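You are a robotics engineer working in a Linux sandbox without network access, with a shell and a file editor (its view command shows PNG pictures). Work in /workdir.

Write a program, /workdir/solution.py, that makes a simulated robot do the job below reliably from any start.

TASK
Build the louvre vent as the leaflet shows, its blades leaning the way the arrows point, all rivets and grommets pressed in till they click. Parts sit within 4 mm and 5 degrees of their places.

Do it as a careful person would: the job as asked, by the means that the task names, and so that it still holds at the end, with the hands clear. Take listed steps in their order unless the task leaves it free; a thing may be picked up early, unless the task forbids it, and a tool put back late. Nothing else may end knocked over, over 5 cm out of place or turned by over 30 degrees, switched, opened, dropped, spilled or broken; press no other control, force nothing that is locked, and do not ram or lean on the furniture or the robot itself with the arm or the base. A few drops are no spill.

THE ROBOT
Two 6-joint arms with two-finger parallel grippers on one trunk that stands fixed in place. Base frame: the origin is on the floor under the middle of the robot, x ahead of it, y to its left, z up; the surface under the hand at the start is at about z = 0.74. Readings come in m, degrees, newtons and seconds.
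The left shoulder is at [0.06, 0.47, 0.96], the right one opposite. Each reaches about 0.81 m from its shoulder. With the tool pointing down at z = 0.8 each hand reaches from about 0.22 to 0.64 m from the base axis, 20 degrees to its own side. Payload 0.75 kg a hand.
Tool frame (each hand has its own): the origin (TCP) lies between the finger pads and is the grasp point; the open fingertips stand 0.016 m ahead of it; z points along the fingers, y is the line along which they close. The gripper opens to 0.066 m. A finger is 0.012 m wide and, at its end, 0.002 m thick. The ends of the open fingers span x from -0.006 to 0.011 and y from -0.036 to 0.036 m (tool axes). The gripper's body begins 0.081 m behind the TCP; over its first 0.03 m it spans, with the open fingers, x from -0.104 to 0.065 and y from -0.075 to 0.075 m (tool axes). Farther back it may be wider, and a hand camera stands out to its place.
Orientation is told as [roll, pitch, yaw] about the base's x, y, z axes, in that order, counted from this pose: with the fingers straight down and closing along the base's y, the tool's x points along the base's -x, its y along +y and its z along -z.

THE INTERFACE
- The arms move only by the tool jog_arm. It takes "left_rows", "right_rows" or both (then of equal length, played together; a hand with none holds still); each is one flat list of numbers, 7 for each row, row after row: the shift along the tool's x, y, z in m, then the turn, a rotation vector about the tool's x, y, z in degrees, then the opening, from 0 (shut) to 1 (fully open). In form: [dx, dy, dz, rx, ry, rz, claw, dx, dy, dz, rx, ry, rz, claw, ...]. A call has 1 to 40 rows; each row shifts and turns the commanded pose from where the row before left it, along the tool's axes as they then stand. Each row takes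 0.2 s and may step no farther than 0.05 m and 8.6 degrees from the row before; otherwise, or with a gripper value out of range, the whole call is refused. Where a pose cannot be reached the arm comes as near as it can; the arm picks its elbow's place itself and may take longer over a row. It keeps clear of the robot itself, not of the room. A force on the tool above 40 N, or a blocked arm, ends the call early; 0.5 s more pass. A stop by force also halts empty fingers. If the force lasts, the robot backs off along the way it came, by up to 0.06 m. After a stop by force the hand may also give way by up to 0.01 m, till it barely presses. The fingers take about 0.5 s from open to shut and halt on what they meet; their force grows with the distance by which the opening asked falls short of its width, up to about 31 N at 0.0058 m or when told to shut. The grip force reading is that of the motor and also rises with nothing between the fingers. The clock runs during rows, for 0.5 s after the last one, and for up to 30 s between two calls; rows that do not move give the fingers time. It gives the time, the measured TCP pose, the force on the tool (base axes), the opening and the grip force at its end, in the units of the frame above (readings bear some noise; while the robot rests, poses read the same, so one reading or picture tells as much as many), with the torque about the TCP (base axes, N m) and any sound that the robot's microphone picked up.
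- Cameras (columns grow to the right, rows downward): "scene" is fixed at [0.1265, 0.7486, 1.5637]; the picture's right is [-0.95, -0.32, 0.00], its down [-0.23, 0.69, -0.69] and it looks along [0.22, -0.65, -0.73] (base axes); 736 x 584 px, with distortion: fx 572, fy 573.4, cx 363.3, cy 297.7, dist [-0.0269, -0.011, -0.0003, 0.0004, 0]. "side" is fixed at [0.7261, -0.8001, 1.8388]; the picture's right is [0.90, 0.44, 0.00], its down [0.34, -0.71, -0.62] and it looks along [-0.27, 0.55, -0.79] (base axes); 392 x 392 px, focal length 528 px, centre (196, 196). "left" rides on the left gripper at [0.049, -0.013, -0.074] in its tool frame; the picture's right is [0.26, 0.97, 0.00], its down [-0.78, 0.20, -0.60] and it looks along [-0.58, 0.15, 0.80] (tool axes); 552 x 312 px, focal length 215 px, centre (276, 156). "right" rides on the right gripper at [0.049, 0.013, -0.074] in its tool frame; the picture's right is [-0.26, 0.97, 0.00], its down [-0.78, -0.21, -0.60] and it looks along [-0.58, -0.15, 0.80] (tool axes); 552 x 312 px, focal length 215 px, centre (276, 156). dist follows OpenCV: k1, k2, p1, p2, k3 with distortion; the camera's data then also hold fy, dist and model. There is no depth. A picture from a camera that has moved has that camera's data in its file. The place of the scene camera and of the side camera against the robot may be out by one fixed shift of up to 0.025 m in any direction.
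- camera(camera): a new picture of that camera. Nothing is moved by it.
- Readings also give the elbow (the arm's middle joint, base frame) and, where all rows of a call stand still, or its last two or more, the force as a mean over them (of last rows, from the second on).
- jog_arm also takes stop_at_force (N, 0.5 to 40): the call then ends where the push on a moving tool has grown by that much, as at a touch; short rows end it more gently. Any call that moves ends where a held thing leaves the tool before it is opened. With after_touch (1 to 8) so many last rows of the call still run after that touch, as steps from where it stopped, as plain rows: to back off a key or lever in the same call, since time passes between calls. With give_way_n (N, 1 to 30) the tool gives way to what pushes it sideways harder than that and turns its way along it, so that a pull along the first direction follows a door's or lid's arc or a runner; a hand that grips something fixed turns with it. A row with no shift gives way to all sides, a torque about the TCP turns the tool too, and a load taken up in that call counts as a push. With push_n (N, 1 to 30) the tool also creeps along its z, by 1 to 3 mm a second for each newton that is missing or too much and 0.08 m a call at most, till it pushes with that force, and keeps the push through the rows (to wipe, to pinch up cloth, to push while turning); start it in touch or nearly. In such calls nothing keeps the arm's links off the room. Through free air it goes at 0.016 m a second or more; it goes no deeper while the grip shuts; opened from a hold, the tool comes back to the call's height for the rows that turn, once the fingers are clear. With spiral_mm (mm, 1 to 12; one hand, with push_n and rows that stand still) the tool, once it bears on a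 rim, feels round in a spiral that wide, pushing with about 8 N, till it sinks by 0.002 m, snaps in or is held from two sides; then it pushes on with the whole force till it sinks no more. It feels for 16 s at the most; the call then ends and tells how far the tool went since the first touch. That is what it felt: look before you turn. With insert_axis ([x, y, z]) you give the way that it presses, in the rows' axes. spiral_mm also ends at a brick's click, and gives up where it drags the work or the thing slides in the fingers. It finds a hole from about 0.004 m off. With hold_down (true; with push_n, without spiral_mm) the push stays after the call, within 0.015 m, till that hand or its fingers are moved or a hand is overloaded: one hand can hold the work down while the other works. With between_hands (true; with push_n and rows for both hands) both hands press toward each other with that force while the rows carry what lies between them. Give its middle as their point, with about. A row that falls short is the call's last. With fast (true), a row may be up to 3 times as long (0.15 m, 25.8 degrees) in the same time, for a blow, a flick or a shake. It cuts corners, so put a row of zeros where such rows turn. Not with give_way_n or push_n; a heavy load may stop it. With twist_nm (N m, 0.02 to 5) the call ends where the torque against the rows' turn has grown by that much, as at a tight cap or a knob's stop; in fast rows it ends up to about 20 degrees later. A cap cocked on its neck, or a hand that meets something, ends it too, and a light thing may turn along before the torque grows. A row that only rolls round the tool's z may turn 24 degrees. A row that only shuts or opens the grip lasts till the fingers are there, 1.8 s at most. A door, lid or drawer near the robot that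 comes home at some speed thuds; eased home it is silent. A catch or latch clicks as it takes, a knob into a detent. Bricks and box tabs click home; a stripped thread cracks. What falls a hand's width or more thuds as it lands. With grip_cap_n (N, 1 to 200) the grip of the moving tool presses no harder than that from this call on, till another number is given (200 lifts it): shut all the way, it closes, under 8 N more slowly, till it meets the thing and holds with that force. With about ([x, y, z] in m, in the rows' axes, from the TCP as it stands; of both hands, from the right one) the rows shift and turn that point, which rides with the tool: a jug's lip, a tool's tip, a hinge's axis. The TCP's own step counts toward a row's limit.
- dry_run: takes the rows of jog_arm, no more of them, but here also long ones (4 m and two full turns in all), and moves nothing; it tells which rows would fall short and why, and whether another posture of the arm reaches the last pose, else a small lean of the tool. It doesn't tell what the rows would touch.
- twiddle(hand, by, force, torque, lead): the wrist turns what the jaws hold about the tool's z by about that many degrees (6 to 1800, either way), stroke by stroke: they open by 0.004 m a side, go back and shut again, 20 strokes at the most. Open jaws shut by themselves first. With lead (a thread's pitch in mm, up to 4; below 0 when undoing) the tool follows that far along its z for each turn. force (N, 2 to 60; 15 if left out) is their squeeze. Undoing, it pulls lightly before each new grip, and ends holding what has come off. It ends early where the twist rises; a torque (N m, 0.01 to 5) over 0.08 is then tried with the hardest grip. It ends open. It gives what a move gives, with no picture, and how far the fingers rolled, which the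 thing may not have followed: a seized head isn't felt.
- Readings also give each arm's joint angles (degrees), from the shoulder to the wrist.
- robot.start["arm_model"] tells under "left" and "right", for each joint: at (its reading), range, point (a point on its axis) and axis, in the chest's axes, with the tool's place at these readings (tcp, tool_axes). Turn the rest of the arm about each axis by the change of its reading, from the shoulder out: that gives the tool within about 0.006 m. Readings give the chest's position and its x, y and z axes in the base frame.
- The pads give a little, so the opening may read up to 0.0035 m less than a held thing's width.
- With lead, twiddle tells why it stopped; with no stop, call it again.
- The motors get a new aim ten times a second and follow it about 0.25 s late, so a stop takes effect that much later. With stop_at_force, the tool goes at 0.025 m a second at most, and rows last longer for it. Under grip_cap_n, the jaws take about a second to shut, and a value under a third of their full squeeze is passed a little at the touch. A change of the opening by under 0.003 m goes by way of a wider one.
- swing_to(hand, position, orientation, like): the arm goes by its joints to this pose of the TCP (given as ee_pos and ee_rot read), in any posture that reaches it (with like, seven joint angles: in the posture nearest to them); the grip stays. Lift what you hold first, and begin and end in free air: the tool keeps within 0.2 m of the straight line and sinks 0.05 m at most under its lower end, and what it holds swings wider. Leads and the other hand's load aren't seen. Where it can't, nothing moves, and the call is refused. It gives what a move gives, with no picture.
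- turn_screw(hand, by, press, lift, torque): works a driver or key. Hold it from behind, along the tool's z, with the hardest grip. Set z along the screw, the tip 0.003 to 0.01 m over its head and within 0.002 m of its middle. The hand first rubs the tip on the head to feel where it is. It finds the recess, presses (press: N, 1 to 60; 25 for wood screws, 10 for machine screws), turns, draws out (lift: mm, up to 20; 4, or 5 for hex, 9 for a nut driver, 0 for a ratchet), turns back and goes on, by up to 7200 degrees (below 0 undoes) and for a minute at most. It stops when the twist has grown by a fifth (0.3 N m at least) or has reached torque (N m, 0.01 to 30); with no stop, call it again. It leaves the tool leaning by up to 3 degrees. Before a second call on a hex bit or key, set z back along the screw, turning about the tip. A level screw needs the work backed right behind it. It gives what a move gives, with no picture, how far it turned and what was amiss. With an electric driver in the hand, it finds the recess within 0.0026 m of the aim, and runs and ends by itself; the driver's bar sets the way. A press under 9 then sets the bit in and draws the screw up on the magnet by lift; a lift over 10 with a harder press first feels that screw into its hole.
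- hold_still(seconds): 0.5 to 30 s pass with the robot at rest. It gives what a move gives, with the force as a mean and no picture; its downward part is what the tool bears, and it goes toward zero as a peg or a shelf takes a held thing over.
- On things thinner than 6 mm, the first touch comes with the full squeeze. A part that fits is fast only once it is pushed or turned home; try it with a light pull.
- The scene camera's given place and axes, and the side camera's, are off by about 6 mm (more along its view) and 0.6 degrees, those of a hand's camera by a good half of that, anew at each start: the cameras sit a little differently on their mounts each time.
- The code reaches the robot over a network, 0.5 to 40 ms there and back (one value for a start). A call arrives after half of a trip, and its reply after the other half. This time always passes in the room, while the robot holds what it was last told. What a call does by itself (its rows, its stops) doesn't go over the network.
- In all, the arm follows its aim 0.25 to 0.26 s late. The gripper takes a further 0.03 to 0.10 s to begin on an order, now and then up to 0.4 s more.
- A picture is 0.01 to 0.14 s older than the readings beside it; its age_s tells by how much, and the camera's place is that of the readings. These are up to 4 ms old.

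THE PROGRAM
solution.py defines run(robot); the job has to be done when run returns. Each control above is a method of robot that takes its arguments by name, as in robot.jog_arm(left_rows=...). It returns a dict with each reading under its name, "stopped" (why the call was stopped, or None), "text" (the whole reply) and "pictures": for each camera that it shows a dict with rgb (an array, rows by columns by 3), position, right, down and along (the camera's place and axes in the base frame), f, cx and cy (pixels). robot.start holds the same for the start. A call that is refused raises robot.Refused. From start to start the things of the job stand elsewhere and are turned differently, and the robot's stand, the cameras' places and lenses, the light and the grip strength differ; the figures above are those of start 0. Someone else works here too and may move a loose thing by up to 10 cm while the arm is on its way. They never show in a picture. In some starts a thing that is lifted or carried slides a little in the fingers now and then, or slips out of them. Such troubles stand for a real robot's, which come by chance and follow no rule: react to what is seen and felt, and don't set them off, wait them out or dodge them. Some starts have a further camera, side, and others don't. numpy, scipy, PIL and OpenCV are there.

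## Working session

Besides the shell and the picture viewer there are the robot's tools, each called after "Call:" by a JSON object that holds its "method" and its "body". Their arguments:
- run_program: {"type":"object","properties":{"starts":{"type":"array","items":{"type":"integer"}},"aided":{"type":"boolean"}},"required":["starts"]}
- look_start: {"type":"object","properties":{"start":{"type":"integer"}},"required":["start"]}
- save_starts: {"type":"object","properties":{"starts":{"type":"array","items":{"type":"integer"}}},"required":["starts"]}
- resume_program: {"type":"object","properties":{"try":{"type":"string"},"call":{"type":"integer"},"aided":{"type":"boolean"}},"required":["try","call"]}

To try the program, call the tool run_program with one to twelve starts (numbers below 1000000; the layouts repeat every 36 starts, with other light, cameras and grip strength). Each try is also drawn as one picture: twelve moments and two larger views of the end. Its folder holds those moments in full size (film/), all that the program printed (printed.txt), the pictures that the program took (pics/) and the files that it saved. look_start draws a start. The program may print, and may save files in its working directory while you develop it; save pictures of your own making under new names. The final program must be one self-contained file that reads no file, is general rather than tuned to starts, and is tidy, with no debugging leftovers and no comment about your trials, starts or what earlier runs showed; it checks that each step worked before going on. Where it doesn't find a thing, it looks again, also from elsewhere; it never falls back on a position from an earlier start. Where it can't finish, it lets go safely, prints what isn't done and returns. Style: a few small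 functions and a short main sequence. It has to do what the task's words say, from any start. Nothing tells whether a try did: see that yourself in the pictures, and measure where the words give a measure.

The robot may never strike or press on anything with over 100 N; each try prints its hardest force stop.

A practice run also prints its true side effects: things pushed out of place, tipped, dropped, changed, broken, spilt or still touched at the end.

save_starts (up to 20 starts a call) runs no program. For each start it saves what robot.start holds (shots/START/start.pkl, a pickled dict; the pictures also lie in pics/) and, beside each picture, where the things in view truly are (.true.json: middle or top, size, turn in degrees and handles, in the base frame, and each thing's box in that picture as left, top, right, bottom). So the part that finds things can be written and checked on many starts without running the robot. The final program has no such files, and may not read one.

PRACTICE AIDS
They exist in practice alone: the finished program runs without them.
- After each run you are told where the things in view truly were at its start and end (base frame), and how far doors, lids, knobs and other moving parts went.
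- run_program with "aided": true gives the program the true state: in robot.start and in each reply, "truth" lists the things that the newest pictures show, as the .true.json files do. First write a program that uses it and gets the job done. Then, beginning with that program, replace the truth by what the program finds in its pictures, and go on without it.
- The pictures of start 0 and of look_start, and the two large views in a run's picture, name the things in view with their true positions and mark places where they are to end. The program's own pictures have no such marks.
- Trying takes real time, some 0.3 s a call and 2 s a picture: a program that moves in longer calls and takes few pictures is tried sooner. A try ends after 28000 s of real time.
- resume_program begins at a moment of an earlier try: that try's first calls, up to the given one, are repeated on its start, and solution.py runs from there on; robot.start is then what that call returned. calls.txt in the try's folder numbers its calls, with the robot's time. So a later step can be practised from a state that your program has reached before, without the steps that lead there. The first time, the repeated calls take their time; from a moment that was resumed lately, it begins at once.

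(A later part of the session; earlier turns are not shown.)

```bash
cd /workdir; cat src/k_main.py src/j_hold.py
```

```text
# ---------------------------------------------------------------- the job

WORKING_DISTANCE = 0.463
CORNERS = ((1, -1), (-1, -1), (1, 1), (-1, 1))


def survey(cell):
    for arm in cell.arms:
        calibrate(arm)
    find_housing(cell, cell.table)
    orient(cell, cell.housing, (0, 118, FOOT))
    for arm in cell.arms:
        arm.travel(raised(cell.board.pose() @ hand_pose((-0.15, arm.side * 0.12, 0), -arm.side * 10, 15), 150))
        arm.look()
    insist(cell, find, cell.frame)


def gather_rivets(cell, effort):
    """Stands the loose rivets that take less than this effort in the plate's holes, where they ride safely with the board."""
    insist(cell, seek, *cell.rivets)
    for rivet in cell.rivets:
        seats = free(cell, rivet, holes(cell))
        stowed = any(np.linalg.norm((seat.pose() - rivet.pose())[:3, 3]) < 3 * MM for seat in seats)
        if not stowed and not rivet.lost() and next_move(cell, rivet, seats).cost < effort:
            insist(cell, bring, rivet, seats)


def bring_kit_near(cell):
    """The housing's far side is out of reach, so the board is drawn towards the robot."""
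    gather_rivets(cell, 60)
    insist(cell, slide_board, lambda: shift(min(WORKING_DISTANCE - cell.table.pose()[0, 3], 0)) @ cell.table.pose(), 9)
    gather_rivets(cell, NEVER)


def tilted(*steps):
    """Steps from shifts along x, y and z in mm and tilts about x and y in degrees."""
    return [at(x, y, z) @ spin(X, roll) @ spin(Y, pitch) for x, y, z, roll, pitch in steps]


def fit_grommets(cell):
    for grommet, (x, y) in zip(cell.grommets, CORNERS):
        insist(cell, bring, grommet, [Seat(cell.housing, at(x * 55, y * 122, FOOT), straight(9, 1), "snaps")])


def fit_screen(cell):
    """The screen goes in by a corner. Its near edge is laid against a wall and then against the ribs, and the far edge follows."""
    steps = tilted((3, 2.5, 71, 3, -8), (3, 2.5, 62.5, 3, -8), (3, -2, 62.5, 3, -8), (3, -2, 56, 0, -8), (3, 0, 48, 0, -8),
                   (-2.5, 0, 48, 0, -8), (-2.5, 0, 36, 0, -8), (-2, 0, 24, 0, -8), (0, 0, 10, 0, 0), (0, 0, 1, 0, 0))
    insist(cell, bring, cell.screen, [Seat(cell.housing, at(0, 0, FOOT), steps, "watched")])


def fit_combs(cell):
    """A comb goes in clear of its wall, is laid against it and slides down behind the ribs."""
    for comb, side in zip(cell.combs, (-1, 1)):
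        steps = [at(0, -side * inward, out) for out, inward in ((51.5, 2.5), (43, 2.5), (42, -0.5), (34, -0.5), (27, 0), (21.5, 0))]
        insist(cell, bring, comb, [Seat(cell.housing, at(0, side * 86, FOOT + 4.5) @ spin(Z, -90), steps, "watched")])
        cell.landmarks.append(comb)


def fit_blades(cell):
    """A blade's right end is led into its slot and laid against the wall. The left end follows, and then both slide down."""
    def ends_at(right, left, y):
        (x, z), (aside, up) = np.add(right, left) / 2, np.subtract(left, right) / 172 / DEG
        return at(x, y, z) @ spin(X, up) @ spin(Z, -aside)

    slant, high, over, mouth, inside = spin(Y, -SLOT_LEAN), (-19.4, 42), (-19.4, 33.5), (-19.2, 25), (-15.4, 20.5)
    steps = [ends_at(*step) for step in ((over, high, 3), (mouth, over, 3), (inside, over, 3), (inside, over, -1.5), (inside, mouth, -1.5))]
    steps += straight(25, 19, 13, way=slant[:3, 2])
    for blade, slot in zip(cell.blades, (2, 1, 0, 5, 4, 3)):
        right, left = [comb.place.value[:3, 3] for comb in cell.combs]
        between = pose((left + right) * [0.5, 0, 0.5]) @ spin(Z, heading(left - right) - 90)
        insist(cell, bring, blade, [Seat(cell.housing, between @ at(-49 + 23.95 * slot, 0, 19.2) @ slant, steps, "watched")])


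def fit_frame(cell):
    """The frame's skirt is hooked over one corner of the housing and drawn against both walls there, and then the frame is levelled."""
    cell.frame.loosen([4, 4, 1], [1, 1, 2])
    steps = tilted((-2.5, -2.5, 23, 2.5, -3), (-2.5, -2.5, 13.8, 2.5, -3), (-2.5, 2, 13.8, 2.5, -3), (-2.5, 2, 8.5, 0, -3),
                   (2, 0.7, 8.5, 0, -3), (1.8, 0.3, 5, 0, 0), (0, 0, 4.5, 0, 0), (0, 0, 3, 0, 0))
    insist(cell, bring, cell.frame, [Seat(cell.housing, at(0, 0, FRAME_TOP - 12), steps, "watched")])
    cell.landmarks[2:] = [cell.frame]


def fit_rivets(cell):
    for rivet, (x, y) in zip(sorted(cell.rivets, key=lambda rivet: rivet.pose()[1, 3]), CORNERS):
        insist(cell, bring, rivet, [Seat(cell.frame, at(x * 93.7, y * 61.7, 12), straight(15, 7.5, 4.5), "snaps")])


def clear_away(cell):
    """Lets go of everything, returns the board to its place and draws the hands back."""
    clear_hands(cell)
    insist(cell, slide_board, cell.table.pose, 8)
    for arm in cell.arms:
        arm.park()


STEPS = [survey, bring_kit_near, fit_grommets, fit_screen, fit_combs, fit_blades, fit_frame, fit_rivets]


def run(robot):
    cell = Cell(robot)
    for steps in (STEPS, [clear_away]):
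        for done, step in enumerate(steps):
            try:
                step(cell)
            except Trouble as trouble:
                print(f"Not done, because {trouble}:", ", ".join(left.__name__.replace("_", " ") for left in steps[done:]))
                break


# ---------------------------------------------------------------- choosing a grasp

GAPE, TIGHT, NEVER = 10, 200, 1000
Move = namedtuple("Move", "cost arm grasp seat turn")


def strain(arm, T):
    """What it costs the joints to take a pose and to come to it from above."""
    if T[2, 2] > -0.3:
        return NEVER
    margin = min(arm.margin(T), arm.margin(raised(T, 30)))
    awkward = abs(arm.joints(T)[5]) / 2 + 5 * abs(T[2, 1]) + 60 * max(0, T[2, 2] + 0.6)
    return NEVER if margin < -1.8 else max(0, 12 - margin) ** 2 / 12 + 20 * max(0, -margin) + awkward


def easiest(arm, poses, opening, ignore):
    """The cost and the number of the best of some poses for the hand."""
    costs, best = [strain(arm, T) for T in poses], (NEVER, 0)
    for k in np.argsort(costs):
        if costs[k] >= best[0]:
            break
        room = arm.room(raised(poses[k], 3), opening * MM, ignore)
        best = min(best, (costs[k] + 2 * max(0, 4 - room) + TIGHT * (room < 1) if room > -3 else NEVER, k))
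    return best


def plan(cell, part, start, seats):
    """The cheapest way to take a part from the pose start to one of the seats with one grasp. Grasps that failed cost more."""
    turns, best = part.kind.turns, Move(NEVER, None, None, None, None)
    for grasp, arm in itertools.product(part.kind.grasps, cell.arms):
        if grasp.cost >= best.cost:
            break
        taking, first = easiest(arm, [start @ T @ grasp.pose for T in turns], grasp.width + GAPE, [part])
        taking += 4 * part.tried[arm, grasp.cost]
        for seat in seats if grasp.cost + taking < best.cost else ():
            goal = seat.pose(seat.steps[-1])
            placing, last = easiest(arm, [goal @ T @ grasp.pose for T in turns], grasp.width + 4, [part])
            cost = grasp.cost + taking + placing + seat.cost
            if cost < best.cost:
                best = Move(cost, arm, grasp._replace(pose=turns[first] @ grasp.pose), seat, turns[last] @ inv(turns[first]))
    return best


def holes(cell):
    """The rivets' holes in the kit's plate."""
    return [Seat(cell.board, at(-150, 189.9 + 55 * k, PLATE), straight(15, 7, 3, 0)) for k in range(4)]


def free(cell, part, seats):
    return [seat for seat in seats if cell.clearance(raised(seat.pose(), 16)[None, :3, 3], [part]) > 14 * MM]


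def rests(cell, part):
    """Free places where a part can be set down to be taken anew."""
    def rest(place, cost=0):
        return Seat(cell.board, place, straight(5, 0.5), "rough", cost)

    if not part.kind.is_pin:
        places = {SCREEN: [at(-186, 0, 46.5)], FRAME: [at(10, 275, 0) @ spin(Z, yaw) for yaw in (0, 90, -90)]}
        return [rest(place) for place in places.get(part.kind, ())]
    shape, upright = part.shape, part.pose()[2, 2]
    spots = [at(x, y, 0) for x, y in ((-180, 125), (-180, -130), (-70, 180), (10, 290), (20, -285))]
    spots = [spot @ spin(Z, heading((cell.board.pose() @ spot)[:3, 3] - SHOULDERS["left" if spot[1, 3] > 0 else "right"])) for spot in spots]
    lying = [rest(spot @ at(0, 0, shape.radius) @ spin(Z, yaw) @ spin(Y, 90), 8) for spot in spots for yaw in (180, 0, 90, -90)]
    standing = [rest(spot @ at(0, 0, shape.stem), 2 if part.kind is GROMMET else 8) for spot in spots[:2]]
    return free(cell, part, lying * int(upright < 0.5) + (standing + holes(cell) * (part.kind is RIVET)) * int(upright > -0.5))


def next_move(cell, part, seats, unknown=100):
    """Plans the move to a seat or, where that is much easier, to a resting place. What follows that costs unknown at the most."""
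    best = plan(cell, part, part.pose(), seats)
    for rest in rests(cell, part) if best.cost > 12 else ():
        first = plan(cell, part, part.pose(), [rest])
        if first.cost + 5 < best.cost:
            cost = first.cost + min(plan(cell, part, rest.pose(), seats).cost, unknown) + 5
            best = first._replace(cost=cost) if cost < best.cost else best
    return best


# ---------------------------------------------------------------- picking up and putting down

def take_hold(arm, thing, grasp):
    """Shuts the fingers on a thing, steering by the hand's camera. Tells whether they hold it."""
    def over(mm):
        T = thing.pose() @ grasp.pose
        return pose(unit(Z - T[:3, 2]) * mm * MM) @ T

    arm.claw = (grasp.width + GAPE) * MM / FULL_OPENING
    arm.travel(over(55))
    for height, within in ((55, 6), (22, 2.5)):
        arm.settle(over(height), within)
        if not arm.look(thing):
            return False
        arm.settle(over(height), within / 1.5)
    arm.glide(over(0), 0.03)
    arm.settle(over(0), 1.0, 4)
    arm.grip(0)
    return grips(arm, grasp)


def grips(arm, grasp):
    return abs(arm.opening / MM - grasp.width + 1) < min(2.5, grasp.width / 2.1)


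def pick(arm, part, grasp):
    if not take_hold(arm, part, grasp):
        raise Trouble(f"the {part.name} is not where it was")
    arm.held, arm.undo = part, Move(0, arm, grasp, Seat(part.carrier, part.place.value, straight(18, 8, 0.5), "rough"), np.eye(4))
    place = inv(arm.pose()) @ part.pose()
    part.hand_over(arm, place, moved_doubt(inv(place) @ pose(FINGERTIP), doubt_of([1, 0.6, 1], [1.2, 2, 1])))
    arm.glide(raised(arm.pose(), 20), 0.04)


def observe(move):
    """Looks at the seat and at the held part, which may have slid between the fingers. Tells whether both were seen."""
    arm, part, carrier = move.arm, move.arm.held, move.seat.carrier
    if not grips(arm, move.grasp):
        raise Trouble(f"the {part.name} slipped out of the hand")
    plumb = pose(FINGERTIP) @ spin(Y, heading(arm.pose()[2, [2, 0]]))
    slide = moved_doubt(inv(part.place.value) @ plumb, doubt_of([0.2, 0.05, 0.6], [0.1, 1.2, 0.1]))
    part.place.fade(1, slide)
    eyes = [arm] if arm.other().parked else [arm.other(), arm]
    seat_seen = any([eye.look(carrier) or eye.view.located for eye in eyes])
    edge_on = part.kind is BLADE and len(eyes) > 1
    return any([eye.view.sees(part, (part.place, 50 * slide)) for eye in eyes[:2 - edge_on]]) and (seat_seen or move.seat.manner == "rough")


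def tool_for(move, step):
    """The hand's pose that holds the part at a step on its way into the seat."""
    return move.seat.pose(step) @ move.turn @ inv(move.arm.held.place.value)


def lag(part, T, way):
    """By how many mm a part's worst corner lies short of the pose T, or beside it. A blade has play along its length."""
    points = part.shape.surface()
    misses = (carry(inv(T) @ part.pose(), points) - points) / MM * [1, 0.55 if part.kind is BLADE else 1, 1] @ T[:3, :3].T
    return max((misses @ way).max(), 0.75 * np.linalg.norm(np.cross(misses, way), axis=1).max())


def advance(move, step):
    """Moves the held part on by a step, with a light push if need be. Tells whether it got there without catching."""
    arm, seat, T = move.arm, move.seat, tool_for(move, step)
    for force in (0, 3):
        arm.glide(T, 0.02, push=-seat.way() * force)
        if seat.manner == "watched" or force:
            observe(move)
        if lag(arm.held, seat.pose(step) @ move.turn, seat.way()) < 2.8 or arm.cell.snaps > 0:
            return True
    return False


def press(move, T, forces):
    """Pushes toward the seat at a pose, harder and harder, till a pin has snapped in, and then eases off."""
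    arm, way = move.arm, move.seat.way()
    for force in forces:
        if arm.cell.snaps <= 0:
            arm.glide(T, 0.03, push=-way * force)
    arm.glide(arm.pose(), push=-way)


def snap_in(move):
    """Presses the held pin home. Tells whether it has snapped in, or at least stands deep in its hole."""
    pin, seat = move.arm.held, move.seat
    press(move, tool_for(move, np.eye(4)), (5, 10, 16))
    return move.arm.cell.snaps > 0 or observe(move) and lag(pin, seat.pose() @ move.turn, seat.way()) < 0.55 * pin.shape.stem


def cramped(move):
    """Tells whether the part has slid so far between the fingers that the hand no longer fits at the seat."""
    arm, part = move.arm, move.arm.held
    slid = gap(move.grasp.pose, inv(part.place.value)) / np.repeat([4 * MM, 5 * DEG], 3)
    return np.abs(slid).max() > 1 and easiest(arm, [tool_for(move, move.seat.steps[-1])], move.grasp.width + 4, [part])[0] >= TIGHT


def enter(move, tries=14):
    """Lines the held part up and moves it in. Where it catches, it is lifted and tried again a little aside."""
    arm, seat, first = move.arm, move.seat, move.seat.steps[0]
    arm.travel(raised(tool_for(move, first), 18))
    arm.cell.snaps = 0
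    if seat.manner == "watched":
        watch(arm.other(), seat.pose(first)[:3, 3])
    observe(move)
    for attempt in range(tries):
        aside = at(*0.6 * np.sqrt(attempt) * np.array([np.cos(2.4 * attempt), np.sin(2.4 * attempt)]), 0)
        if cramped(move):
            raise Trouble(f"the {arm.held.name} has slid between the fingers")
        arm.settle(raised(tool_for(move, first), 1), 2)
        if not observe(move):
            raise Trouble(f"the {arm.held.name} is not seen over its place")
        arm.settle(tool_for(move, aside @ first), 0.8)
        passed = [first, *itertools.takewhile(lambda step: advance(move, aside @ step), seat.steps[1:])]
        if len(passed) == len(seat.steps) and (seat.manner != "snaps" or snap_in(move)):
            return
        for step in reversed(passed):
            arm.glide(tool_for(move, aside @ step), 0.04, push=np.zeros(3))
    raise Trouble(f"the {arm.held.name} does not go in")


def release(move):
    """Opens the fingers a little, draws them back and opens them wider."""
    arm, part = move.arm, move.arm.held
    expect(move, part)
    arm.held = None
    arm.grip(move.grasp.width + 5)
    arm.glide(pose(move.seat.way() * 30 * MM) @ arm.pose())
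    arm.claw = (move.grasp.width + 25) * MM / FULL_OPENING
    arm.glide(raised(arm.pose(), 12))


def expect(move, part):
    """Takes a part to have dropped into its seat."""
    fall = np.linalg.norm(move.seat.steps[-1][:3, 3]) / MM
    part.hand_over(move.seat.carrier, move.seat.place @ move.turn, doubt_of([1, 1, 1 + fall / 5], [1, 1, 0.7]))
    move.arm.cell.jolt()


def thumb(move, part, T, forces):
    """Presses a part home with the shut fingertips. The hand would hold it there at the pose T."""
    def back(mm):
        return pose(move.seat.way() * mm * MM) @ T

    arm = move.arm
    expect(move, part)
    top = next(mm for mm in range(3, 60) if part.shape.distance(carry(inv(part.pose()) @ back(mm), hand_points(0))) > 0)
    arm.grip(0)
    arm.travel(back(top + 25))
    arm.settle(back(top + 5 + np.linalg.norm(move.seat.steps[-1][:3, 3]) / MM), 1.2)
    press(move, back(top - 1), forces)
    arm.claw = 0.2
    arm.glide(back(top + 35))


def sits(move, part):
    """Tells whether a part is seen in its seat, from where a hand is or else from above."""
    def seated(view):
        return view.sees(part) and lag(part, move.seat.pose() @ move.turn, move.seat.way()) < 4

    eye = move.arm if move.arm.other().parked else move.arm.other()
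    eye.look(part.carrier)
    return seated(eye.view) or seated(look_at(eye.cell, part.pose()[:3, 3], 0.2))


def put(move):
    part, cell, manner = move.arm.held, move.arm.cell, move.seat.manner
    enter(move)
    home = tool_for(move, np.eye(4))
    release(move)
    if manner == "snaps" and cell.snaps <= 0:
        thumb(move, part, home, (5, 12, 20))
        if cell.snaps <= 0:
            raise Trouble(f"the {part.name} does not click")
    if not sits(move, part) and manner in ("plain", "watched"):
        thumb(move, part, home, (3,))
        if not sits(move, part):
            raise Trouble(f"the {part.name} does not sit in its place")
    part.seated = manner != "rough"


def bring(cell, part, seats):
    """Brings a part to one of the seats, by way of resting places if need be."""
    find(cell, part)
    for leg in range(5):
        move = next_move(cell, part, seats, 100 + 60 * leg)
        if move.cost >= NEVER:
            break
        part.tried[move.arm, move.grasp.cost] += 1
        pick(move.arm, part, move.grasp)
        put(move)
        part.tried.clear()
        if move.seat in seats:
            return
    raise Trouble(f"the {part.name} could not be brought to its place")


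# ---------------------------------------------------------------- when something goes amiss

def lower_blindly(move):
    """Lowers the held part as if it had not turned between the fingers. If it hangs askew, the ground levels it."""
    arm, part = move.arm, move.arm.held
    slid = carry(inv(part.place.value), FINGERTIP) - carry(move.grasp.pose, FINGERTIP)
    part.place.value = inv(pose(slid) @ move.grasp.pose)
    arm.glide(raised(arm.pose(), 50))
    arm.travel(raised(tool_for(move, np.eye(4)), 60))
    for height in (45, 20):
        arm.look()
        arm.settle(raised(tool_for(move, np.eye(4)), height), 1.2)
    arm.glide(tool_for(move, move.seat.steps[-1]), 0.02, push=np.zeros(3))


def put_back(arm):
    """Sets the held part down where it was taken from."""
    try:
        arm.glide(raised(arm.pose(), 30))
        enter(arm.undo, 4)
    except Trouble:
        lower_blindly(arm.undo)
    release(arm.undo)


def clear_hands(cell):
    for arm in cell.arms:
        if arm.held and grips(arm, arm.undo.grasp):
            put_back(arm)
        elif arm.held:
            arm.held.lose(cell)
            arm.held = None
        if arm.pose()[2, 3] < 0.9:
            arm.grip(arm.opening / MM + 5)
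            arm.glide(raised(arm.pose(), 30))


def recover(cell):
    """Empties and lifts the hands, and makes sure of the board's place."""
    clear_hands(cell)
    cell.board.loosen([6, 3, 0.1], [0.02, 0.02, 1.5])
    if look_at(cell, cell.housing.pose()[:3, 3], 0.3).sees(cell.housing) < FOUND:
        find_housing(cell, cell.board)


def insist(cell, step, *arguments):
    """Does a step, and begins it anew when it goes amiss."""
    for attempt in range(5):
        try:
            if attempt:
                recover(cell)
            return step(cell, *arguments)
        except Trouble as trouble:
            print(f"{trouble}; that was attempt {attempt + 1}")
            last = trouble
    raise last


# ---------------------------------------------------------------- sliding the board

SWERVE = 0.85
RAILS = [Grasp(grasp_at((x, side * 54.7, 6), lean), 14, cost) for x, lean, cost in ((-185, 0, 0), (-223, 20, 3)) for side in (-1, 1)]


def pull(arm, hold, way):
    """Moves the board, gripped at the place hold, along a level way, learning the force that it takes."""
    board, start, push, count = arm.cell.board, arm.pose(), 14 * unit(way), int(np.linalg.norm(way) / 0.008) + 1
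    place = board.pose()
    board.loosen([2.5, 2.5, 0.1], [0.02, 0.02, 1.2], hold)
    for share in np.r_[np.arange(1, count + 1) / count, 1]:
        goal = pose(way * share) @ start
        arm.glide(goal, 0.04, push)
        push = np.clip(push + 800 * (goal - arm.pose())[:3, 3], [-26, -10, -4], [26, 10, 4])
        moved = (arm.pose() - start)[:3, 3] * [1, 1, 0]
        swerve = hold @ spin(Z, -np.sign(hold[1, 3]) * SWERVE * moved[0] / DEG) @ inv(hold)
        board.place.value = inv(board.carrier.pose()) @ pose(moved) @ place @ swerve
    arm.relax()


def next_leg(cell, goal):
    """The arm, the rail and the way for the next stretch. Each rail turns the board a little, so they are used by turns."""
    way, askew, legs = (goal - cell.board.pose())[:3, 3], gap(cell.board.pose(), goal)[5], []
    riding = [thing for thing in cell.things if thing is cell.board or thing.carrier not in (None, cell.table)]
    for arm, rail in itertools.product(cell.arms, RAILS):
        mends = -np.sign(rail.pose[1, 3] * way[0]) * askew / SWERVE
        length = np.clip((abs(way[0]) + mends) / 2 + 0.004, min(0.02, abs(way[0])), min(0.07, abs(way[0])))
        leg, T = np.array([np.sign(way[0]) * length, np.clip(way[1], -0.05 * length, 0.05 * length), 0]), cell.board.pose() @ rail.pose
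        cost = rail.cost + sum(easiest(arm, [end], rail.width + GAPE, ignore)[0] for end, ignore in ((T, []), (pose(leg) @ T, riding)))
        legs.append((cost - 300 * mends, arm, rail, leg))
    cost, *leg = min(legs, key=lambda leg: leg[0])
    if cost > NEVER / 2:
        raise Trouble("no hand can slide the board")
    return leg


def slide_board(cell, goal, within):
    """Slides the board, with all that is on it, by the rails of its comb rack, to within so many mm of the pose goal()."""
    board = cell.board
    for _ in range(10):
        if abs(goal()[0, 3] - board.pose()[0, 3]) < within * MM:
            return
        arm, rail, leg = next_leg(cell, goal())
        if not take_hold(arm, board, rail):
            raise Trouble("the board was not gripped")
        pull(arm, pose(rail.pose[:3, 3]), leg)
        arm.grip(rail.width + GAPE)
        arm.glide(raised(arm.pose(), 50))
        arm.claw = 1.0
        arm.move(raised(board.pose() @ grasp_at((-120, rail.pose[1, 3] / MM, 0), 20), 170))
        arm.look(board)
    raise Trouble("the board does not slide")
```

```bash
cd /workdir; cat src/f_belief.py src/g_arm.py
```

```text
# ---------------------------------------------------------------- what is known, and how surely

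SEEN, FOUND, CLEAR = 0.47, 0.55, 0.63
HAND_SHAPE = hand_shape()


class Belief:
    """A Kalman filter over unknowns of six numbers each: poses, and the errors of joint readings."""

    def __init__(self):
        self.guesses, self.doubt = [], np.zeros((0, 0))

    def linearise(self, function):
        T, slopes = function(), np.zeros((6, len(self.doubt)))
        for guess in self.guesses:
            value = guess.value
            guess.bump(np.arange(1, 7) * 1e-4)
            matters = np.abs(function() - T).max() > 1e-9
            for k in range(6 * matters):
                guess.value = value
                guess.bump(np.eye(6)[k] * 1e-5)
                slopes[:, guess.slot.start + k] = gap(T, function()) / 1e-5
            guess.value = value
        return T, slopes

    def update(self, slopes, before, change, after):
        """Takes in that a pose with these slopes moved by change, and its doubt from before to after."""
        gain = self.doubt @ slopes.T @ np.linalg.inv(before)
        self.doubt = self.doubt - gain @ (before - after) @ gain.T
        self.doubt = (self.doubt + self.doubt.T) / 2
        for guess in self.guesses:
            guess.bump(gain[guess.slot] @ change)

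    def measure(self, function, T, noise):
        """Takes in that the pose function() was found to be T."""
        prior, slopes = self.linearise(function)
        before = slopes @ self.doubt @ slopes.T + doubt_of(0.2, 0.1)
        share = before @ np.linalg.inv(before + noise)
        self.update(slopes, before, share @ gap(prior, T), before - share @ before)

    def widened(self, slack):
        """The doubt if some guesses had shifted unnoticed, each within its slack."""
        doubt = self.doubt.copy()
        for guess, more in slack:
            doubt[guess.slot, guess.slot] += more
        return doubt


class Guess:
    def __init__(self, belief, value, doubt):
        self.belief, self.slot = belief, slice(len(belief.doubt), len(belief.doubt) + 6)
        belief.guesses.append(self)
        belief.doubt = np.pad(belief.doubt, (0, 6))
        self.reset(value, doubt)

    def reset(self, value, doubt):
        self.value = value
        self.fade(0, doubt)

    def fade(self, keep, doubt):
        self.belief.doubt[self.slot] *= keep
        self.belief.doubt[:, self.slot] *= keep
        self.belief.doubt[self.slot, self.slot] += doubt

    def bump(self, change):
        self.value = self.value + change if self.value.ndim == 1 else self.value @ nudge(change)


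class Thing:
    """Something with a shape. Its place is told in the frame of what carries it: another thing, a hand or the room."""

    def __init__(self, cell, name, shape, carrier, place, doubt):
        self.name, self.shape, self.carrier, self.place = name, shape, carrier, Guess(cell.belief, place, doubt)
        cell.things.append(self)

    def pose(self):
        return self.carrier.pose() @ self.place.value if self.carrier else self.place.value

    def loosen(self, mm, degrees, about=np.eye(4)):
        self.place.fade(1, moved_doubt(about, doubt_of(mm, degrees)))


class View:
    """One picture from a hand's camera."""

    def __init__(self, arm):
        picture = arm.cell.robot.camera(camera=arm.hand)["pictures"][arm.hand]
        axes = Rotation.from_matrix(np.array([picture[key] for key in ("right", "down", "along")]).T).as_matrix()
        arm.note(pose(picture["position"], axes) @ inv(MOUNTS[arm.hand]))
        self.arm, self.cell, self.image = arm, arm.cell, edge_image(picture["rgb"])
        self.blocked, self.located = finger_mask(arm.mount.value, arm.opening), False

    def place_of(self, thing):
        return inv(self.arm.eye()) @ thing.pose()

    def outline(self, thing, T):
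        """The pieces of a thing's edges that should show if it has the pose T in the room."""
        others = [(other.shape, other.pose()) for other in self.cell.things if other.carrier and other is not thing]
        others, to_camera = others + [(HAND_SHAPE, self.arm.other().pose())], inv(self.arm.eye())
        return in_sight(thing.shape, to_camera @ T, [(shape, to_camera @ place) for shape, place in others])

    def odds(self, thing, T):
        """Log odds of the picture's edges if a thing has the pose T in the room."""
        probes = Probes(self.image, self.blocked, self.outline(thing, T), inv(self.arm.eye()) @ T, 4)
        return probes.weight @ probes.evidence[:, 6:11].max(1) if probes.count else 0

    def fit(self, outline, function, slack=(), size_doubt=0.0):
        """Matches an outline that is expected at the camera-frame pose function(), and learns from it. Gives the quality, or 0.

        If the match is not clear, it is tried again with the slack, and that fit is taken if it is much better."""
        belief, best, lesson, bar = self.cell.belief, 0, None, SEEN
        prior, slopes = belief.linearise(function)
        ray = np.r_[inv(prior)[:3, 3] * size_doubt, 0, 0, 0]
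        for doubt in [belief.doubt] + [belief.widened(slack)] * bool(slack):
            before = slopes @ doubt @ slopes.T + doubt_of(0.2, 0.1) + np.outer(ray, ray)
            T, after, quality = match(self.image, self.blocked, outline, prior, before)
            if quality > bar:
                best, lesson, belief.doubt = quality, (before, gap(prior, T), after), doubt
            if quality > CLEAR:
                break
            bar = max(0.6, quality + 0.11)
        if lesson:
            belief.update(slopes, *lesson)
        return best

    def sees(self, thing, *slack):
        return self.fit(self.outline(thing, thing.pose()), lambda: self.place_of(thing), slack, thing.shape.size_doubt)

    def locate(self):
        """Learns where the camera is from all the landmarks and the pins that sit in them at once."""
        board = self.cell.board
        things = self.cell.landmarks + [pin for pin in self.cell.grommets + self.cell.rivets if pin.seated]
        whole = np.concatenate([carry(inv(board.pose()) @ thing.pose(), self.outline(thing, thing.pose())) for thing in things])
        self.located = self.fit(whole, lambda: self.place_of(board), [(self.arm.flex, doubt_of(5, 1))]) > 0
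        return self.located

    def best_of(self, thing, poses, doubt):
        """The quality and the fitted pose of the best of some poses in the room."""
        fits = [match(self.image, self.blocked, self.outline(thing, T), inv(self.arm.eye()) @ T, doubt) for T in poses]
        return max(((quality, self.arm.eye() @ T) for T, _, quality in fits), key=lambda fit: fit[0], default=(0, None))

    def likeliest(self, shape, poses, count):
        """A few unlike ones out of very many poses in the room."""
        order, chosen = np.argsort(-sweep(self.image, self.blocked, shape, inv(self.arm.eye()) @ poses)), []
        while len(order) and len(chosen) < count:
            chosen.append(poses[order[0]])
            order = order[np.abs(poses[order] - chosen[-1])[:, :3].reshape(-1, 12) @ np.tile([0.05, 0.05, 0.05, 1], 3) > 0.02]
        return chosen

    def blobs(self, height, tint, least):
        """Points at a height (mm) over the board where something small has more of this tint than what is round it, bluest first."""
        xs, ys = np.meshgrid(np.arange(0.16, 0.8, 0.002), np.arange(-0.6, 0.66, 0.002))
        points = np.dstack([xs, ys, np.full_like(xs, self.cell.board.pose()[2, 3] + height * MM)])
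        pixels = project(carry(inv(self.arm.eye()), points)).astype(np.float32)
        flat = cv2.GaussianBlur(cv2.remap(self.image, pixels, None, cv2.INTER_LINEAR, borderMode=cv2.BORDER_REPLICATE), (0, 0), 1.7)
        tone, unseen = flat @ np.float32(tint), cv2.remap(self.blocked.view(np.uint8), pixels, None, cv2.INTER_NEAREST, borderValue=1)
        around = np.sort([np.roll(tone, (round(10 * np.sin(a)), round(10 * np.cos(a))), (0, 1)) for a in np.arange(10) * np.pi / 5], 0)
        score = np.pad(np.where(unseen | (tone < least), 0, tone - around[-3])[10:-10, 10:-10], 10)
        peaks = (score > 0.52) & (score == cv2.dilate(score, np.ones((13, 13))))
        return points[peaks][np.argsort(flat[peaks][:, 1])]


def flat_places(middle, reach, yaws, step=0.006):
    """A grid of poses round the pose middle, shifted and turned in the level plane."""
    shifts = [shift(x, y) for x in np.arange(-reach[0], reach[0] + 1e-6, step) for y in np.arange(-reach[1], reach[1] + 1e-6, step)]
    turned = [pose(middle[:3, 3], turn(Z * yaw * DEG) @ middle[:3, :3]) for yaw in yaws]
    return (np.array(shifts)[:, None] @ np.array(turned)).reshape(-1, 4, 4)


# ---------------------------------------------------------------- moving an arm

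class Trouble(Exception):
    """A step did not go as it should."""


def raised(T, mm):
    return shift(z=mm * MM) @ T


class Arm:
    def __init__(self, cell, hand):
        self.cell, self.hand, self.side = cell, hand, 1 if hand == "left" else -1
        self.claw, self.parked, self.adrift = 1.0, False, True
        self.q = self.held = self.undo = self.view = None
        self.bias = np.zeros(6)
        self.offsets = Guess(cell.belief, np.zeros(6), np.diag((np.array([1.2, 0.6, 0.8, 3, 1.5, 1.8]) * DEG) ** 2))
        self.flex = Guess(cell.belief, np.zeros(6), doubt_of(0.8, 0.2))
        self.mount = Guess(cell.belief, MOUNTS[hand], doubt_of(3, 0.35))
        self.read(cell.robot.start)
        self.aim = chain(hand, self.q)[0]

    def other(self):
        return self.cell.arms[self.hand == "left"]

    def read(self, reply):
        axes = Rotation.from_euler("xyz", reply[self.hand + "_ee_rot"], degrees=True).as_matrix() @ DOWN
        self.note(pose(reply[self.hand + "_ee_pos"], axes))
        self.opening, self.force = reply[self.hand + "_opening"], np.array(reply[self.hand + "_wrist_force"])

    def note(self, T):
        """Takes a reading of the tool's pose. What was learnt of the arm's flex fades as its posture changes."""
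        q = joints_for(self.hand, T)
        keep = 1 if self.q is None else np.exp(-np.abs(q - self.q) @ [2, 2, 1.5, 1, 1, 0.7])
        self.q, self.flex.value = q, self.flex.value * keep
        self.flex.fade(keep, (1 - keep ** 2) * doubt_of(0.7, 0.2) + (1 - keep) ** 3 * doubt_of(2.5, 0.5))

    def pose(self, q=None):
        """Where the tool truly is when the joints read q."""
        return chain(self.hand, (self.q if q is None else q) + self.offsets.value)[0] @ nudge(self.flex.value)

    def eye(self):
        return self.pose() @ self.mount.value

    def joints(self, T):
        return joints_for(self.hand, T @ inv(nudge(self.flex.value))) - self.offsets.value

    def bent(self, T, elbow):
        """The joints for a pose, drawn in till the elbow reads so many degrees. A nearly straight elbow may flip over."""
        q = self.joints(T)
        return q + max(0, elbow * DEG - q[2]) * np.array([0, -0.5, 1, 0, -0.5, 0])

    def margin(self, T):
        """Degrees that the joints have to spare at this pose."""
        q = self.joints(T)
        return np.minimum(q - LOWEST, HIGHEST - q).min() / DEG

    def room(self, T, opening=None, ignore=()):
        """The gap in mm between the hand, with what it holds, and everything else."""
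        points = hand_points(self.opening if opening is None else opening)
        if self.held and self.held not in ignore:
            points = np.r_[points, carry(self.held.place.value, self.held.shape.surface())]
        return self.cell.clearance(carry(T, points), ignore) / MM

    def command(self, q):
        return chain(self.hand, np.clip(q - sag(self.hand, q), LOWEST - 4 * DEG, HIGHEST + 3.7 * DEG))[0]

    def swing(self, q):
        """Goes to these joint readings through free air, and so makes the commanded pose known."""
        T = self.command(q)
        self.cell.call("swing_to", hand=self.hand, position=T[:3, 3].tolist(), like=np.insert(q / DEG, 2, 0).tolist(),
                       orientation=Rotation.from_matrix(T[:3, :3] @ DOWN).as_euler("xyz", degrees=True).tolist())
        self.aim, self.adrift = T, False

    def send(self, aims):
        """Plays commanded poses, one a row. An arm that is adrift already does what it can of them."""
        rows = []
        for T in aims:
            step = gap(self.aim, T)
            for left in range(int(max(np.linalg.norm(step[:3]) / 0.047, np.linalg.norm(step[3:]) / DEG / 8.4)) + 1, 0, -1):
                step = gap(self.aim, T) / left
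                rows.append([*step[:3], *step[3:] / DEG, self.claw])
                self.aim = self.aim @ nudge(step)
        for first in range(0, len(rows), 40):
            reply = self.cell.call("jog_arm", **{self.hand + "_rows": np.ravel(rows[first:first + 40]).tolist()})
            if reply["stopped"] or "short by" in reply["text"]:
                tolerable, self.aim, self.adrift = self.adrift and not reply["stopped"], chain(self.hand, self.q)[0], True
                if tolerable:
                    return
                raise Trouble(f"the {self.hand} arm was stopped")

    def follow(self, path, push=None):
        """Runs through joint readings, leading each joint by its friction and by what the push (N) needs.

        Without a push the way is free, so the arm learns its bias from where it ends, and then rests."""
        T, jacobian = chain(self.hand, self.q)
        effort = 0 if push is None else jacobian[:3].T @ (push @ T[:3, :3]) / STIFFNESS
        ways = np.clip((np.diff([self.q, *path], axis=0) + effort) / (0.05 * DEG), -1, 1)
        aims = [self.command(q + effort + self.bias + way * (FRICTION + FRICTION_PER_SAG * np.abs(sag(self.hand, q)))) for q, way in zip(path, ways)]
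        self.send(aims + [aims[-1]] + (push is None) * [aims[-1], self.command(path[-1] + self.bias)])
        if push is None:
            miss = np.clip(path[-1] - self.q, -0.4 * DEG, 0.4 * DEG) * [0.25, 0.25, 0.2, 0.1, 0.2, 0.1]
            self.bias = np.clip(self.bias + miss, -0.7 * DEG, 0.7 * DEG)

    def line(self, start, end, speed):
        way = gap(start, end)
        count = int(max(np.linalg.norm(way[:3]), np.linalg.norm(way[3:]) / 4) / (0.2 * speed)) + 1
        return [np.clip(self.bent(start @ nudge(way * share), 20), LOWEST - 3 * DEG, HIGHEST + 2 * DEG) for share in np.arange(1, count + 1) / count]

    def glide(self, T, speed=0.06, push=None):
        self.follow(self.line(self.pose(), T, speed), push)

    def relax(self):
        self.send([self.command(self.q + self.bias)])

    def error(self, T):
        """How far the fingertips are from a pose, in mm; the height counts less."""
        way = carry(T, FINGERTIP) - carry(self.pose(), FINGERTIP)
        return max(np.linalg.norm(way * [1, 1, 0.6]), 0.07 * np.linalg.norm(gap(self.pose(), T)[3:])) / MM

    def settle(self, T, within, tries=6):
        """Corrects the pose in free air till it is within so many mm."""
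        for attempt in range(tries):
            if self.error(T) < within * (1 + attempt / 8):
                break
            self.glide(T)
            if self.force[2] > 20:
                self.glide(raised(self.pose(), 10))
                raise Trouble(f"the {self.hand} hand met something")

    def move(self, T):
        """Goes up, across and down to a pose, as low as is safe."""
        start = self.pose()
        for height in max(start[2, 3], T[2, 3]) + np.arange(0, 0.2, 0.02):
            ends = [self.pose(self.bent(shift(z=height - end[2, 3]) @ end, 34)) for end in (start, T)]
            first, last = [np.clip(self.joints(end), LOWEST, HIGHEST) for end in ends]
            count = int(np.abs((last - first) / DEG / [3, 3, 5, 7, 7, 7.5]).max() * 1.2) + 1
            across = [first + (last - first) * share for share in np.interp(np.arange(1, count + 1) / count, (0, 0.15, 0.85, 1), (0, 0.08, 0.92, 1))]
            if all(self.room(self.pose(q)) > 15 for q in across):
                break
        if self.adrift:
            self.glide(ends[0])
            self.swing(first)
        self.bias = self.bias * [0, 0.7, 0.3, 0, 0, 0]
        self.follow(self.line(self.pose(), ends[0], 0.1) + across + self.line(ends[1], T, 0.1))

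    def park(self):
        if not self.parked:
            self.move(hand_pose((0.34, self.side * 0.42, 0.98), -self.side * 10, 10))
        self.parked = True

    def travel(self, T):
        self.other().park()
        self.parked = False
        self.move(T)

    def grip(self, width):
        self.claw = float(np.clip(width * MM / FULL_OPENING, 0, 1))
        self.send([self.aim] * 3)

    def look(self, thing=None):
        """Takes a picture and finds the camera's place by the fixed things. Tells how well a thing is seen."""
        self.view = View(self)
        self.view.locate()
        for landmark in self.cell.landmarks[2:]:
            landmark is thing or self.view.sees(landmark)
        if thing is self.cell.board and self.view.located:
            return self.view.located
        return thing and self.view.sees(thing, (self.flex, doubt_of(3, 0.5)), (thing.place, doubt_of(1.5, 0.5)))
```

```bash
cd /workdir; cat src/h_cell.py src/i_find.py
```

```text
# ---------------------------------------------------------------- the parts and the work place

Grasp = namedtuple("Grasp", "pose width cost")


def grasp_at(point, lean=0, yaw=0, beyond=0):
    """The tool's pose in a part's frame: its fingertips lie so far beyond the point, leaning about their closing line."""
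    return hand_pose(np.array(point) * MM, yaw) @ spin(Y, -lean) @ pose(Z * beyond * MM - FINGERTIP)


def edge_grasps(width, spots, lowest, leans, yaw=0):
    """Grasps at spots (x, y, cost) that keep the fingertips' lower corner at the height lowest."""
    return [Grasp(grasp_at((x, y, lowest + 5 * abs(np.sin(lean * DEG))), lean, yaw), width, cost + abs(lean - 8) / 10)
            for x, y, cost in spots for lean in leans]


def pin_grasps(pin):
    """Grasps of a pin's head from above, from the side and from below, at a pinch also askew, and of the whole pin by its ends."""
    for lean, sign in itertools.product((0, 10, 20, 30, 40, 50, 60, 70, 120, 130, 135, 140), (1, -1)):
        up = 2.6 + 5 * np.sin(lean * DEG) + 2.5 * abs(np.cos(lean * DEG))
        T = grasp_at((0, 0, up if lean < 90 else pin.height - up), sign * lean, beyond=2.5)
        for skew in (0, -22, 22) if 40 < lean < 130 else (0,):
            cost = abs(min(lean, 70) - 12) / 10 + (sign < 0) + 2 * abs(skew)
            yield Grasp(T @ pose(FINGERTIP) @ spin(Z, skew) @ pose(-FINGERTIP), 2 * pin.radius + abs(skew) / 15, cost)
    for sign in (1, -1):
        yield Grasp(at(0, 0, (pin.height - pin.stem) / 2) @ spin(X, sign * 90) @ grasp_at((0, 0, -4.5)), pin.height + pin.stem, 6)


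class Kind:
    """What all parts of one sort share: shape, grasps, how many turns about z leave them alike and, for pins, their tint."""

    def __init__(self, name, shape, grasps, turns, tint=None):
        self.name, self.shape, self.grasps, self.tint = name, shape, sorted(grasps, key=lambda grasp: grasp.cost), tint
        self.is_pin = tint is not None
        self.turns = [spin(Z, 360 * k / turns) for k in range(turns)]


GROMMET_SHAPE = Pin(8.85, 10, (0.75, 1.8), 4, 6, (0, 47, 90, 180), bore=3.4)
RIVET_SHAPE = Pin(7.3, 10, (0.8, 2.2), 2.8, 12, (0, 66, 90, 112, 180))
BORDERS = [(x, y, -x / 12) for x in (-15, -39) for y in (86, -86)]
GROMMET = Kind("grommet", GROMMET_SHAPE, pin_grasps(GROMMET_SHAPE), 24, ((-0.8, -0.6, 0), -3.75))
RIVET = Kind("rivet", RIVET_SHAPE, pin_grasps(RIVET_SHAPE), 24, ((0, -1, 0), 0.3))
SCREEN = Kind("screen", screen_shape(), edge_grasps(12, ((0, 0, 0), (-8, 0, 1)), 5.5, (0, 10, 15, 20)), 2)
COMB = Kind("comb", comb_shape(), edge_grasps(11, ((0, -2, 0), (0, -26, 2)), 30, (0, 10, 20, 30, 40), 90), 1)
BLADE = Kind("blade", blade_shape(), edge_grasps(3, ((0, 0, 0), (0, -15, 0.3), (0, -30, 1)), 30, (0, 10, 20, 30), 90)
             + edge_grasps(3, ((0, 0, 8),), 40, (0, 20), 90), 2)
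FRAME = Kind("frame", frame_shape(), edge_grasps(24, BORDERS, 5, (0, 10, 20, 30, 40)) + edge_grasps(24, BORDERS, 5, (0, -15, -30), 180), 1)


class Part(Thing):
    """A part of the kit. While it is lost, it is thought to be out of the way under the table."""

    def __init__(self, cell, kind, place, doubt):
        super().__init__(cell, kind.name, kind.shape, cell.board, place, doubt)
        self.kind, self.tried, self.seated = kind, Counter(), not self.lost()

    def lost(self):
        return self.pose()[2, 3] < 0.6

    def hand_over(self, carrier, place, doubt):
        self.place.reset(place, doubt)
        self.carrier, self.seated = carrier, False

    def lose(self, cell):
        self.hand_over(cell.table, inv(cell.table.pose()) @ pose((*self.pose()[:2, 3], 0.5)), doubt_of(1, 1))


def straight(*distances, way=Z):
    return [pose(way * mm * MM) for mm in distances]


class Seat:
    """A place for a part, with the steps that lead there: shifts and tilts in the carrier's axes. The fingers let go at the last one.

    A part snaps into it, is watched by the other hand on its way in, or need only be laid there roughly."""

    def __init__(self, carrier, place, steps, manner="plain", cost=0):
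        self.carrier, self.place, self.steps, self.manner, self.cost = carrier, place, steps, manner, cost

    def pose(self, step=np.eye(4)):
        return self.carrier.pose() @ pose(self.place[:3, 3]) @ step @ pose(axes=self.place[:3, :3])

    def way(self):
        """The direction that leads out of the seat."""
        return unit((self.pose(self.steps[-2]) - self.pose(self.steps[-1]))[:3, 3])


class Cell:
    def __init__(self, robot):
        self.robot, self.belief, self.things, self.snaps = robot, Belief(), [], 0
        self.arms = Arm(self, "left"), Arm(self, "right")
        Thing(self, "robot", robot_shape(), None, np.eye(4), np.zeros((6, 6)))
        self.table = Thing(self, "table", table_shape(), None, shift(0.57, -0.02, 0.752), doubt_of([100, 100, 4], [0.1, 0.1, 5]))
        self.board = Thing(self, "board", board_shape(), self.table, np.eye(4), doubt_of([1, 1, 0.01], [0.01, 0.01, 0.2]))
        self.housing = Thing(self, "housing", housing_shape(), self.board, np.eye(4), doubt_of([0.6, 0.6, 0.1], [0.02, 0.02, 0.3]))
        self.landmarks = [self.housing, self.board]
        self.grommets = [Part(self, GROMMET, at(-205, 189.9 + 55 * k, PLATE), doubt_of([0.8, 0.8, 0.5], 0.5)) for k in range(4)]
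        self.screen = Part(self, SCREEN, at(42, -285.5, 0), doubt_of([3, 3, 0.2], [0.1, 0.1, 1]))
        self.combs = [Part(self, COMB, at(x, -0.5, 0), doubt_of([0.6, 2, 0.2], [0.1, 0.7, 0.3])) for x in (-155, -210)]
        self.blades = [Part(self, BLADE, at(-65 - 31 * k, -285.5, 0), doubt_of([0.6, 2, 0.2], [0.1, 1.5, 0.3])) for k in range(6)]
        self.frame = Part(self, FRAME, at(20, 300, -200), doubt_of(1, 1))
        self.rivets = [Part(self, RIVET, at(-180, 280, -200), doubt_of(1, 1)) for _ in range(4)]

    def clearance(self, points, ignore=()):
        things = [thing for thing in self.things if thing not in ignore and thing.carrier not in self.arms]
        return min(thing.shape.distance(carry(inv(thing.pose()), points)) for thing in things)

    def jolt(self):
        """Allows for the little that fitting a part may have shifted the loose landmarks."""
        for thing in self.landmarks:
            thing.loosen([0.3, 0.3, 0.02], [0.01, 0.01, 0.1])

    def call(self, control, **arguments):
        """Makes a move, takes its readings and counts the pins that were heard to snap in and did not pop out."""
        try:
            reply = getattr(self.robot, control)(**arguments)
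        except self.robot.Refused as refusal:
            raise Trouble(f"a move was refused ({refusal})") from refusal
        for arm in self.arms:
            arm.read(reply)
        heard = reply["text"].partition("heard:")[2].partition("\n")[0]
        self.snaps += heard.count("snap") + heard.count("click") - heard.count("pop")
        return reply


# ---------------------------------------------------------------- finding things

def viewpoints(arm, point, distance, slants, headings):
    """Poses of the hand from which its camera sees a point between the open fingers, at these slants and facing these ways."""
    camera = MOUNTS[arm.hand][:3, 3]
    spot = camera + distance * unit(FINGERTIP + 0.02 * Z - camera)
    return [hand_pose(point, toward, slant - 22, toward) @ pose(-spot * far) for far in (1, 1.3, 1.7, 2.2) for slant in slants for toward in headings]


def look_at(cell, point, distance, slant=7, aside=0):
    """Takes a picture of a point with the nearer hand's camera, slanting by at least so many degrees and turned aside if it can."""
    arm = min(cell.arms, key=lambda arm: np.linalg.norm(point - SHOULDERS[arm.hand]) - 0.03 * arm.side)
    outward = heading(point - SHOULDERS[arm.hand])
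    poses = [T for headings in ([outward + aside] if aside else [0, outward], [outward])
             for T in viewpoints(arm, point, distance, range(slant, 60, 7), headings)]
    arm.claw = 1.0
    arm.travel(max(poses, key=lambda T: min(arm.margin(T), arm.room(T, FULL_OPENING) - 15, 5)))
    arm.look()
    return arm.view


def watch(arm, point):
    """Brings a hand's camera to look in from its own side while the other hand works at a point."""
    def ease(T):
        apart = HAND_SHAPE.distance(carry(inv(arm.other().pose()) @ T, hand_points(FULL_OPENING))) / MM
        return min(arm.margin(T), arm.room(T, FULL_OPENING) - 25, apart - 50, 5)

    arm.claw, arm.parked = 1.0, False
    arm.move(max(viewpoints(arm, point, 0.28, (43, 50, 36, 57), -arm.side * np.array([95, 85, 105, 70, 55, 40])), key=ease))


def calibrate(arm):
    """Takes up a known pose and learns the camera's place on the hand from the fingers."""
    arm.swing(joints_for(arm.hand, hand_pose((0.36, arm.side * 0.17, 1.04), 0, 15)))
    view = View(arm)
    view.blocked[:] = False
    view.fit(finger_outline(arm.opening), lambda: inv(arm.mount.value))


def find_housing(cell, anchor):
    """Finds the housing, and with it the place of what it rides on: the table with the board, or the board alone."""
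    places = flat_places(cell.board.pose(), (0.15, 0.2), range(-12, 13, 4))
    for (x, y), arm in itertools.product(((0.42, 0.1), (0.5, 0.15), (0.38, 0)), cell.arms):
        arm.travel(hand_pose((x, arm.side * y, 1.02), -arm.side * 20, 22, -arm.side * 40))
        view = View(arm)
        quality, T = view.best_of(cell.housing, view.likeliest(cell.housing.shape, places, 6), doubt_of([10, 10, 8], 3))
        if quality > FOUND:
            level = pose((*T[:2, 3], cell.board.pose()[2, 3]), turn(Z * heading(T[:3, 0]) * DEG))
            anchor.place.value = anchor.place.value @ inv(anchor.pose()) @ level @ inv(cell.housing.pose()) @ anchor.pose()
            anchor.loosen([25, 25, 0.1], [0.01, 0.01, 4])
            cell.belief.measure(lambda: view.place_of(cell.housing), inv(arm.eye()) @ T, doubt_of(2, 0.5))
            if view.locate():
                return
    raise Trouble("the housing was not found")


def orient(cell, thing, mark):
    """Tells which way round a thing lies that looks alike after half a turn, but for a mark at this place (mm) on it."""
    odds = 0
    for side, distance in ((1, 0.2), (-1, 0.2), (1, 0.15), (-1, 0.15)):
        view = look_at(cell, carry(thing.pose(), np.array(mark) * [side, side, 1] * MM), distance, 25)
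        if view.sees(thing):
            odds += view.odds(thing, thing.pose()) - view.odds(thing, thing.pose() @ spin(Z, 180))
        if abs(odds) > 8:
            break
    if odds < 0:
        thing.place.reset(thing.place.value @ spin(Z, 180), doubt_of([1, 1, 0.5], [0.2, 0.2, 0.4]))


def rest_poses(cell, pin, eye, point):
    """How a pin may stick in a hole or rest on something, if its head is seen along the ray from the eye through the point."""
    shape, half = pin.shape, pin.shape.height / 2
    stances = [(level, 0, half) for level in (FOOT, PLATE, FRAME_TOP)]
    for level, tilt in itertools.product((TABLE, 0, FOOT, 12, PLATE, FRAME_TOP), shape.tilts):
        sine, cosine = np.sin(tilt * DEG), np.cos(tilt * DEG)
        stances.append((level, tilt, max(shape.radius * sine + half * abs(cosine), (shape.stem + half) * cosine)))
    for level, tilt, height in stances:
        head = eye + (point - eye) * (cell.board.pose()[2, 3] + (level + height) * MM - eye[2]) / (point - eye)[2]
        under, over = [head[None] + Z * (up - height) * MM for up in (-1.2, 1.2)]
        if abs(head[2] - point[2]) < 0.03 and cell.clearance(under) < 0 < cell.clearance(over, [cell.table]):
            for yaw in range(0, 360, 20 if tilt % 180 else 360):
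                yield pose(head) @ spin(Z, yaw) @ spin(Y, tilt) @ at(0, 0, -half)


def level_doubt(T, mm, degrees):
    """The doubt of a part at the pose T, told along and about the room's axes."""
    return moved_doubt(pose(axes=T[:3, :3].T), doubt_of(mm, degrees))


def strays(view, pin):
    """Blobs of a pin's tint, low down or on top of the housing, that have ground under them and are no part of a known thing."""
    cell, eye = view.cell, view.arm.eye()[:3, 3]
    known = [carry(other.pose(), Z * 5 * MM) - eye for other in cell.things if other.shape is pin.shape and not other.lost()]
    for height, ground in ((8, TABLE), (FRAME_TOP + 8, RIM)):
        for point in view.blobs(height, *pin.kind.tint):
            ray = unit(eye - point)
            borne = cell.clearance(point[None] + Z * (ground - height) * MM) < 3 * MM
            in_the_open = cell.clearance(point + ray * np.arange(12, 120, 2)[:, None] * MM) > 0
            if borne and in_the_open and all(np.linalg.norm(np.cross(ray, other)) > 11 * MM for other in known):
                yield point


def identify(cell, pin, point):
    """Has a close look at a blob from two sides, and takes it for the pin if it has its shape."""
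    def refit(odds, quality, start, leeway):
        found, T = view.best_of(pin, [start], level_doubt(start, [1.5, 1.5, 0.5], [0.5, 0.5, 7]))
        return odds + view.odds(pin, T) - (np.linalg.norm((T - start)[:3, 3]) / leeway) ** 2 / 2, quality + found / 2, T

    view = look_at(cell, point, 0.14, 30, 30)
    near = [blob for blob in strays(view, pin) if np.linalg.norm(blob - point) < 0.03]
    if not near:
        return False
    point = min(near, key=lambda blob: np.linalg.norm(blob - point))
    fits = sorted([refit(0, 0, T, 5 * MM) for T in rest_poses(cell, pin, view.arm.eye()[:3, 3], point)], key=lambda fit: -fit[0])
    fits = [fit for fit in fits[:8] if 2 * fit[1] > SEEN]
    if not fits:
        return False
    view = look_at(cell, fits[0][2][:3, 3], 0.14, 30, -30)
    _, quality, T = max([refit(*fit, 1.6 * MM) for fit in fits], key=lambda fit: fit[0])
    if quality > FOUND:
        ground = cell.board if cell.board.shape.distance(carry(inv(cell.board.pose()), [T[:3, 3] * [1, 1, 0] + Z * 0.747])) < 0 else cell.table
        pin.hand_over(ground, inv(ground.pose()) @ T, level_doubt(T, [2, 2, 0.8], [0.5, 0.5, 5]))
        view.sees(pin)
    return quality > FOUND


def spot(view, part, point):
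    """Looks in one picture for a part that rests on its foot, turned any way, near a point."""
    board = view.cell.board
    places = flat_places(pose((*point[:2], board.pose()[2, 3])), (0.12, 0.12), range(0, 180, 4))
    for twin in [other for other in view.cell.things if other.shape is part.shape and not other.lost()]:
        places = places[np.abs(carry(inv(twin.pose()), places[:, :3, 3])[:, 0]) > 0.012]
    poses, doubt = view.likeliest(part.shape, places, 3), doubt_of([5, 5, 3], [2, 2, 3])
    quality, T = view.best_of(part, [T @ spin(Z, yaw) for T in poses for yaw in (0, 90, 180, 270)], doubt)
    if quality > FOUND:
        part.hand_over(board, inv(board.pose()) @ T, doubt)
        view.sees(part)


def seek(cell, *parts):
    """Finds what it can of some lost parts of one kind, looking first where they were last and then all over the work place."""
    first = np.r_[parts[0].pose()[:2, 3], cell.board.pose()[2, 3]]
    points, dismissed = carry(cell.board.pose(), [(x, y, 0) for x in (-0.21, -0.08, 0.08) for y in (-0.28, 0.05, 0.36)]), []
    for point in [first, *sorted(points, key=lambda point: np.linalg.norm(point - first))]:
        missing = [part for part in parts if part.lost()]
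        if not missing:
            return
        view = look_at(cell, point, 0.36)
        if not missing[0].kind.is_pin:
            spot(view, missing[0], point)
            continue
        blobs = [blob for blob in strays(view, missing[0]) if all(np.linalg.norm(blob - other) > 0.015 for other in dismissed)]
        for blob in blobs[:6]:
            if missing and identify(cell, missing[0], blob):
                missing.pop(0)
            else:
                dismissed.append(blob)


def find(cell, part):
    """Makes sure that a part's place is known. After a mishap with the part, it is looked at anew."""
    if part.tried and not part.lost():
        slack = part.place, level_doubt(part.pose(), [4, 4, 1], [1, 1, 3])
        if part.kind.is_pin or look_at(cell, part.pose()[:3, 3], 0.2).sees(part, slack) < FOUND:
            part.lose(cell)
    if part.lost():
        seek(cell, part)
        if part.lost():
            raise Trouble(f"the {part.name} was not found")
        if part.kind is FRAME:
            orient(cell, part, (81, 0, 20))
```

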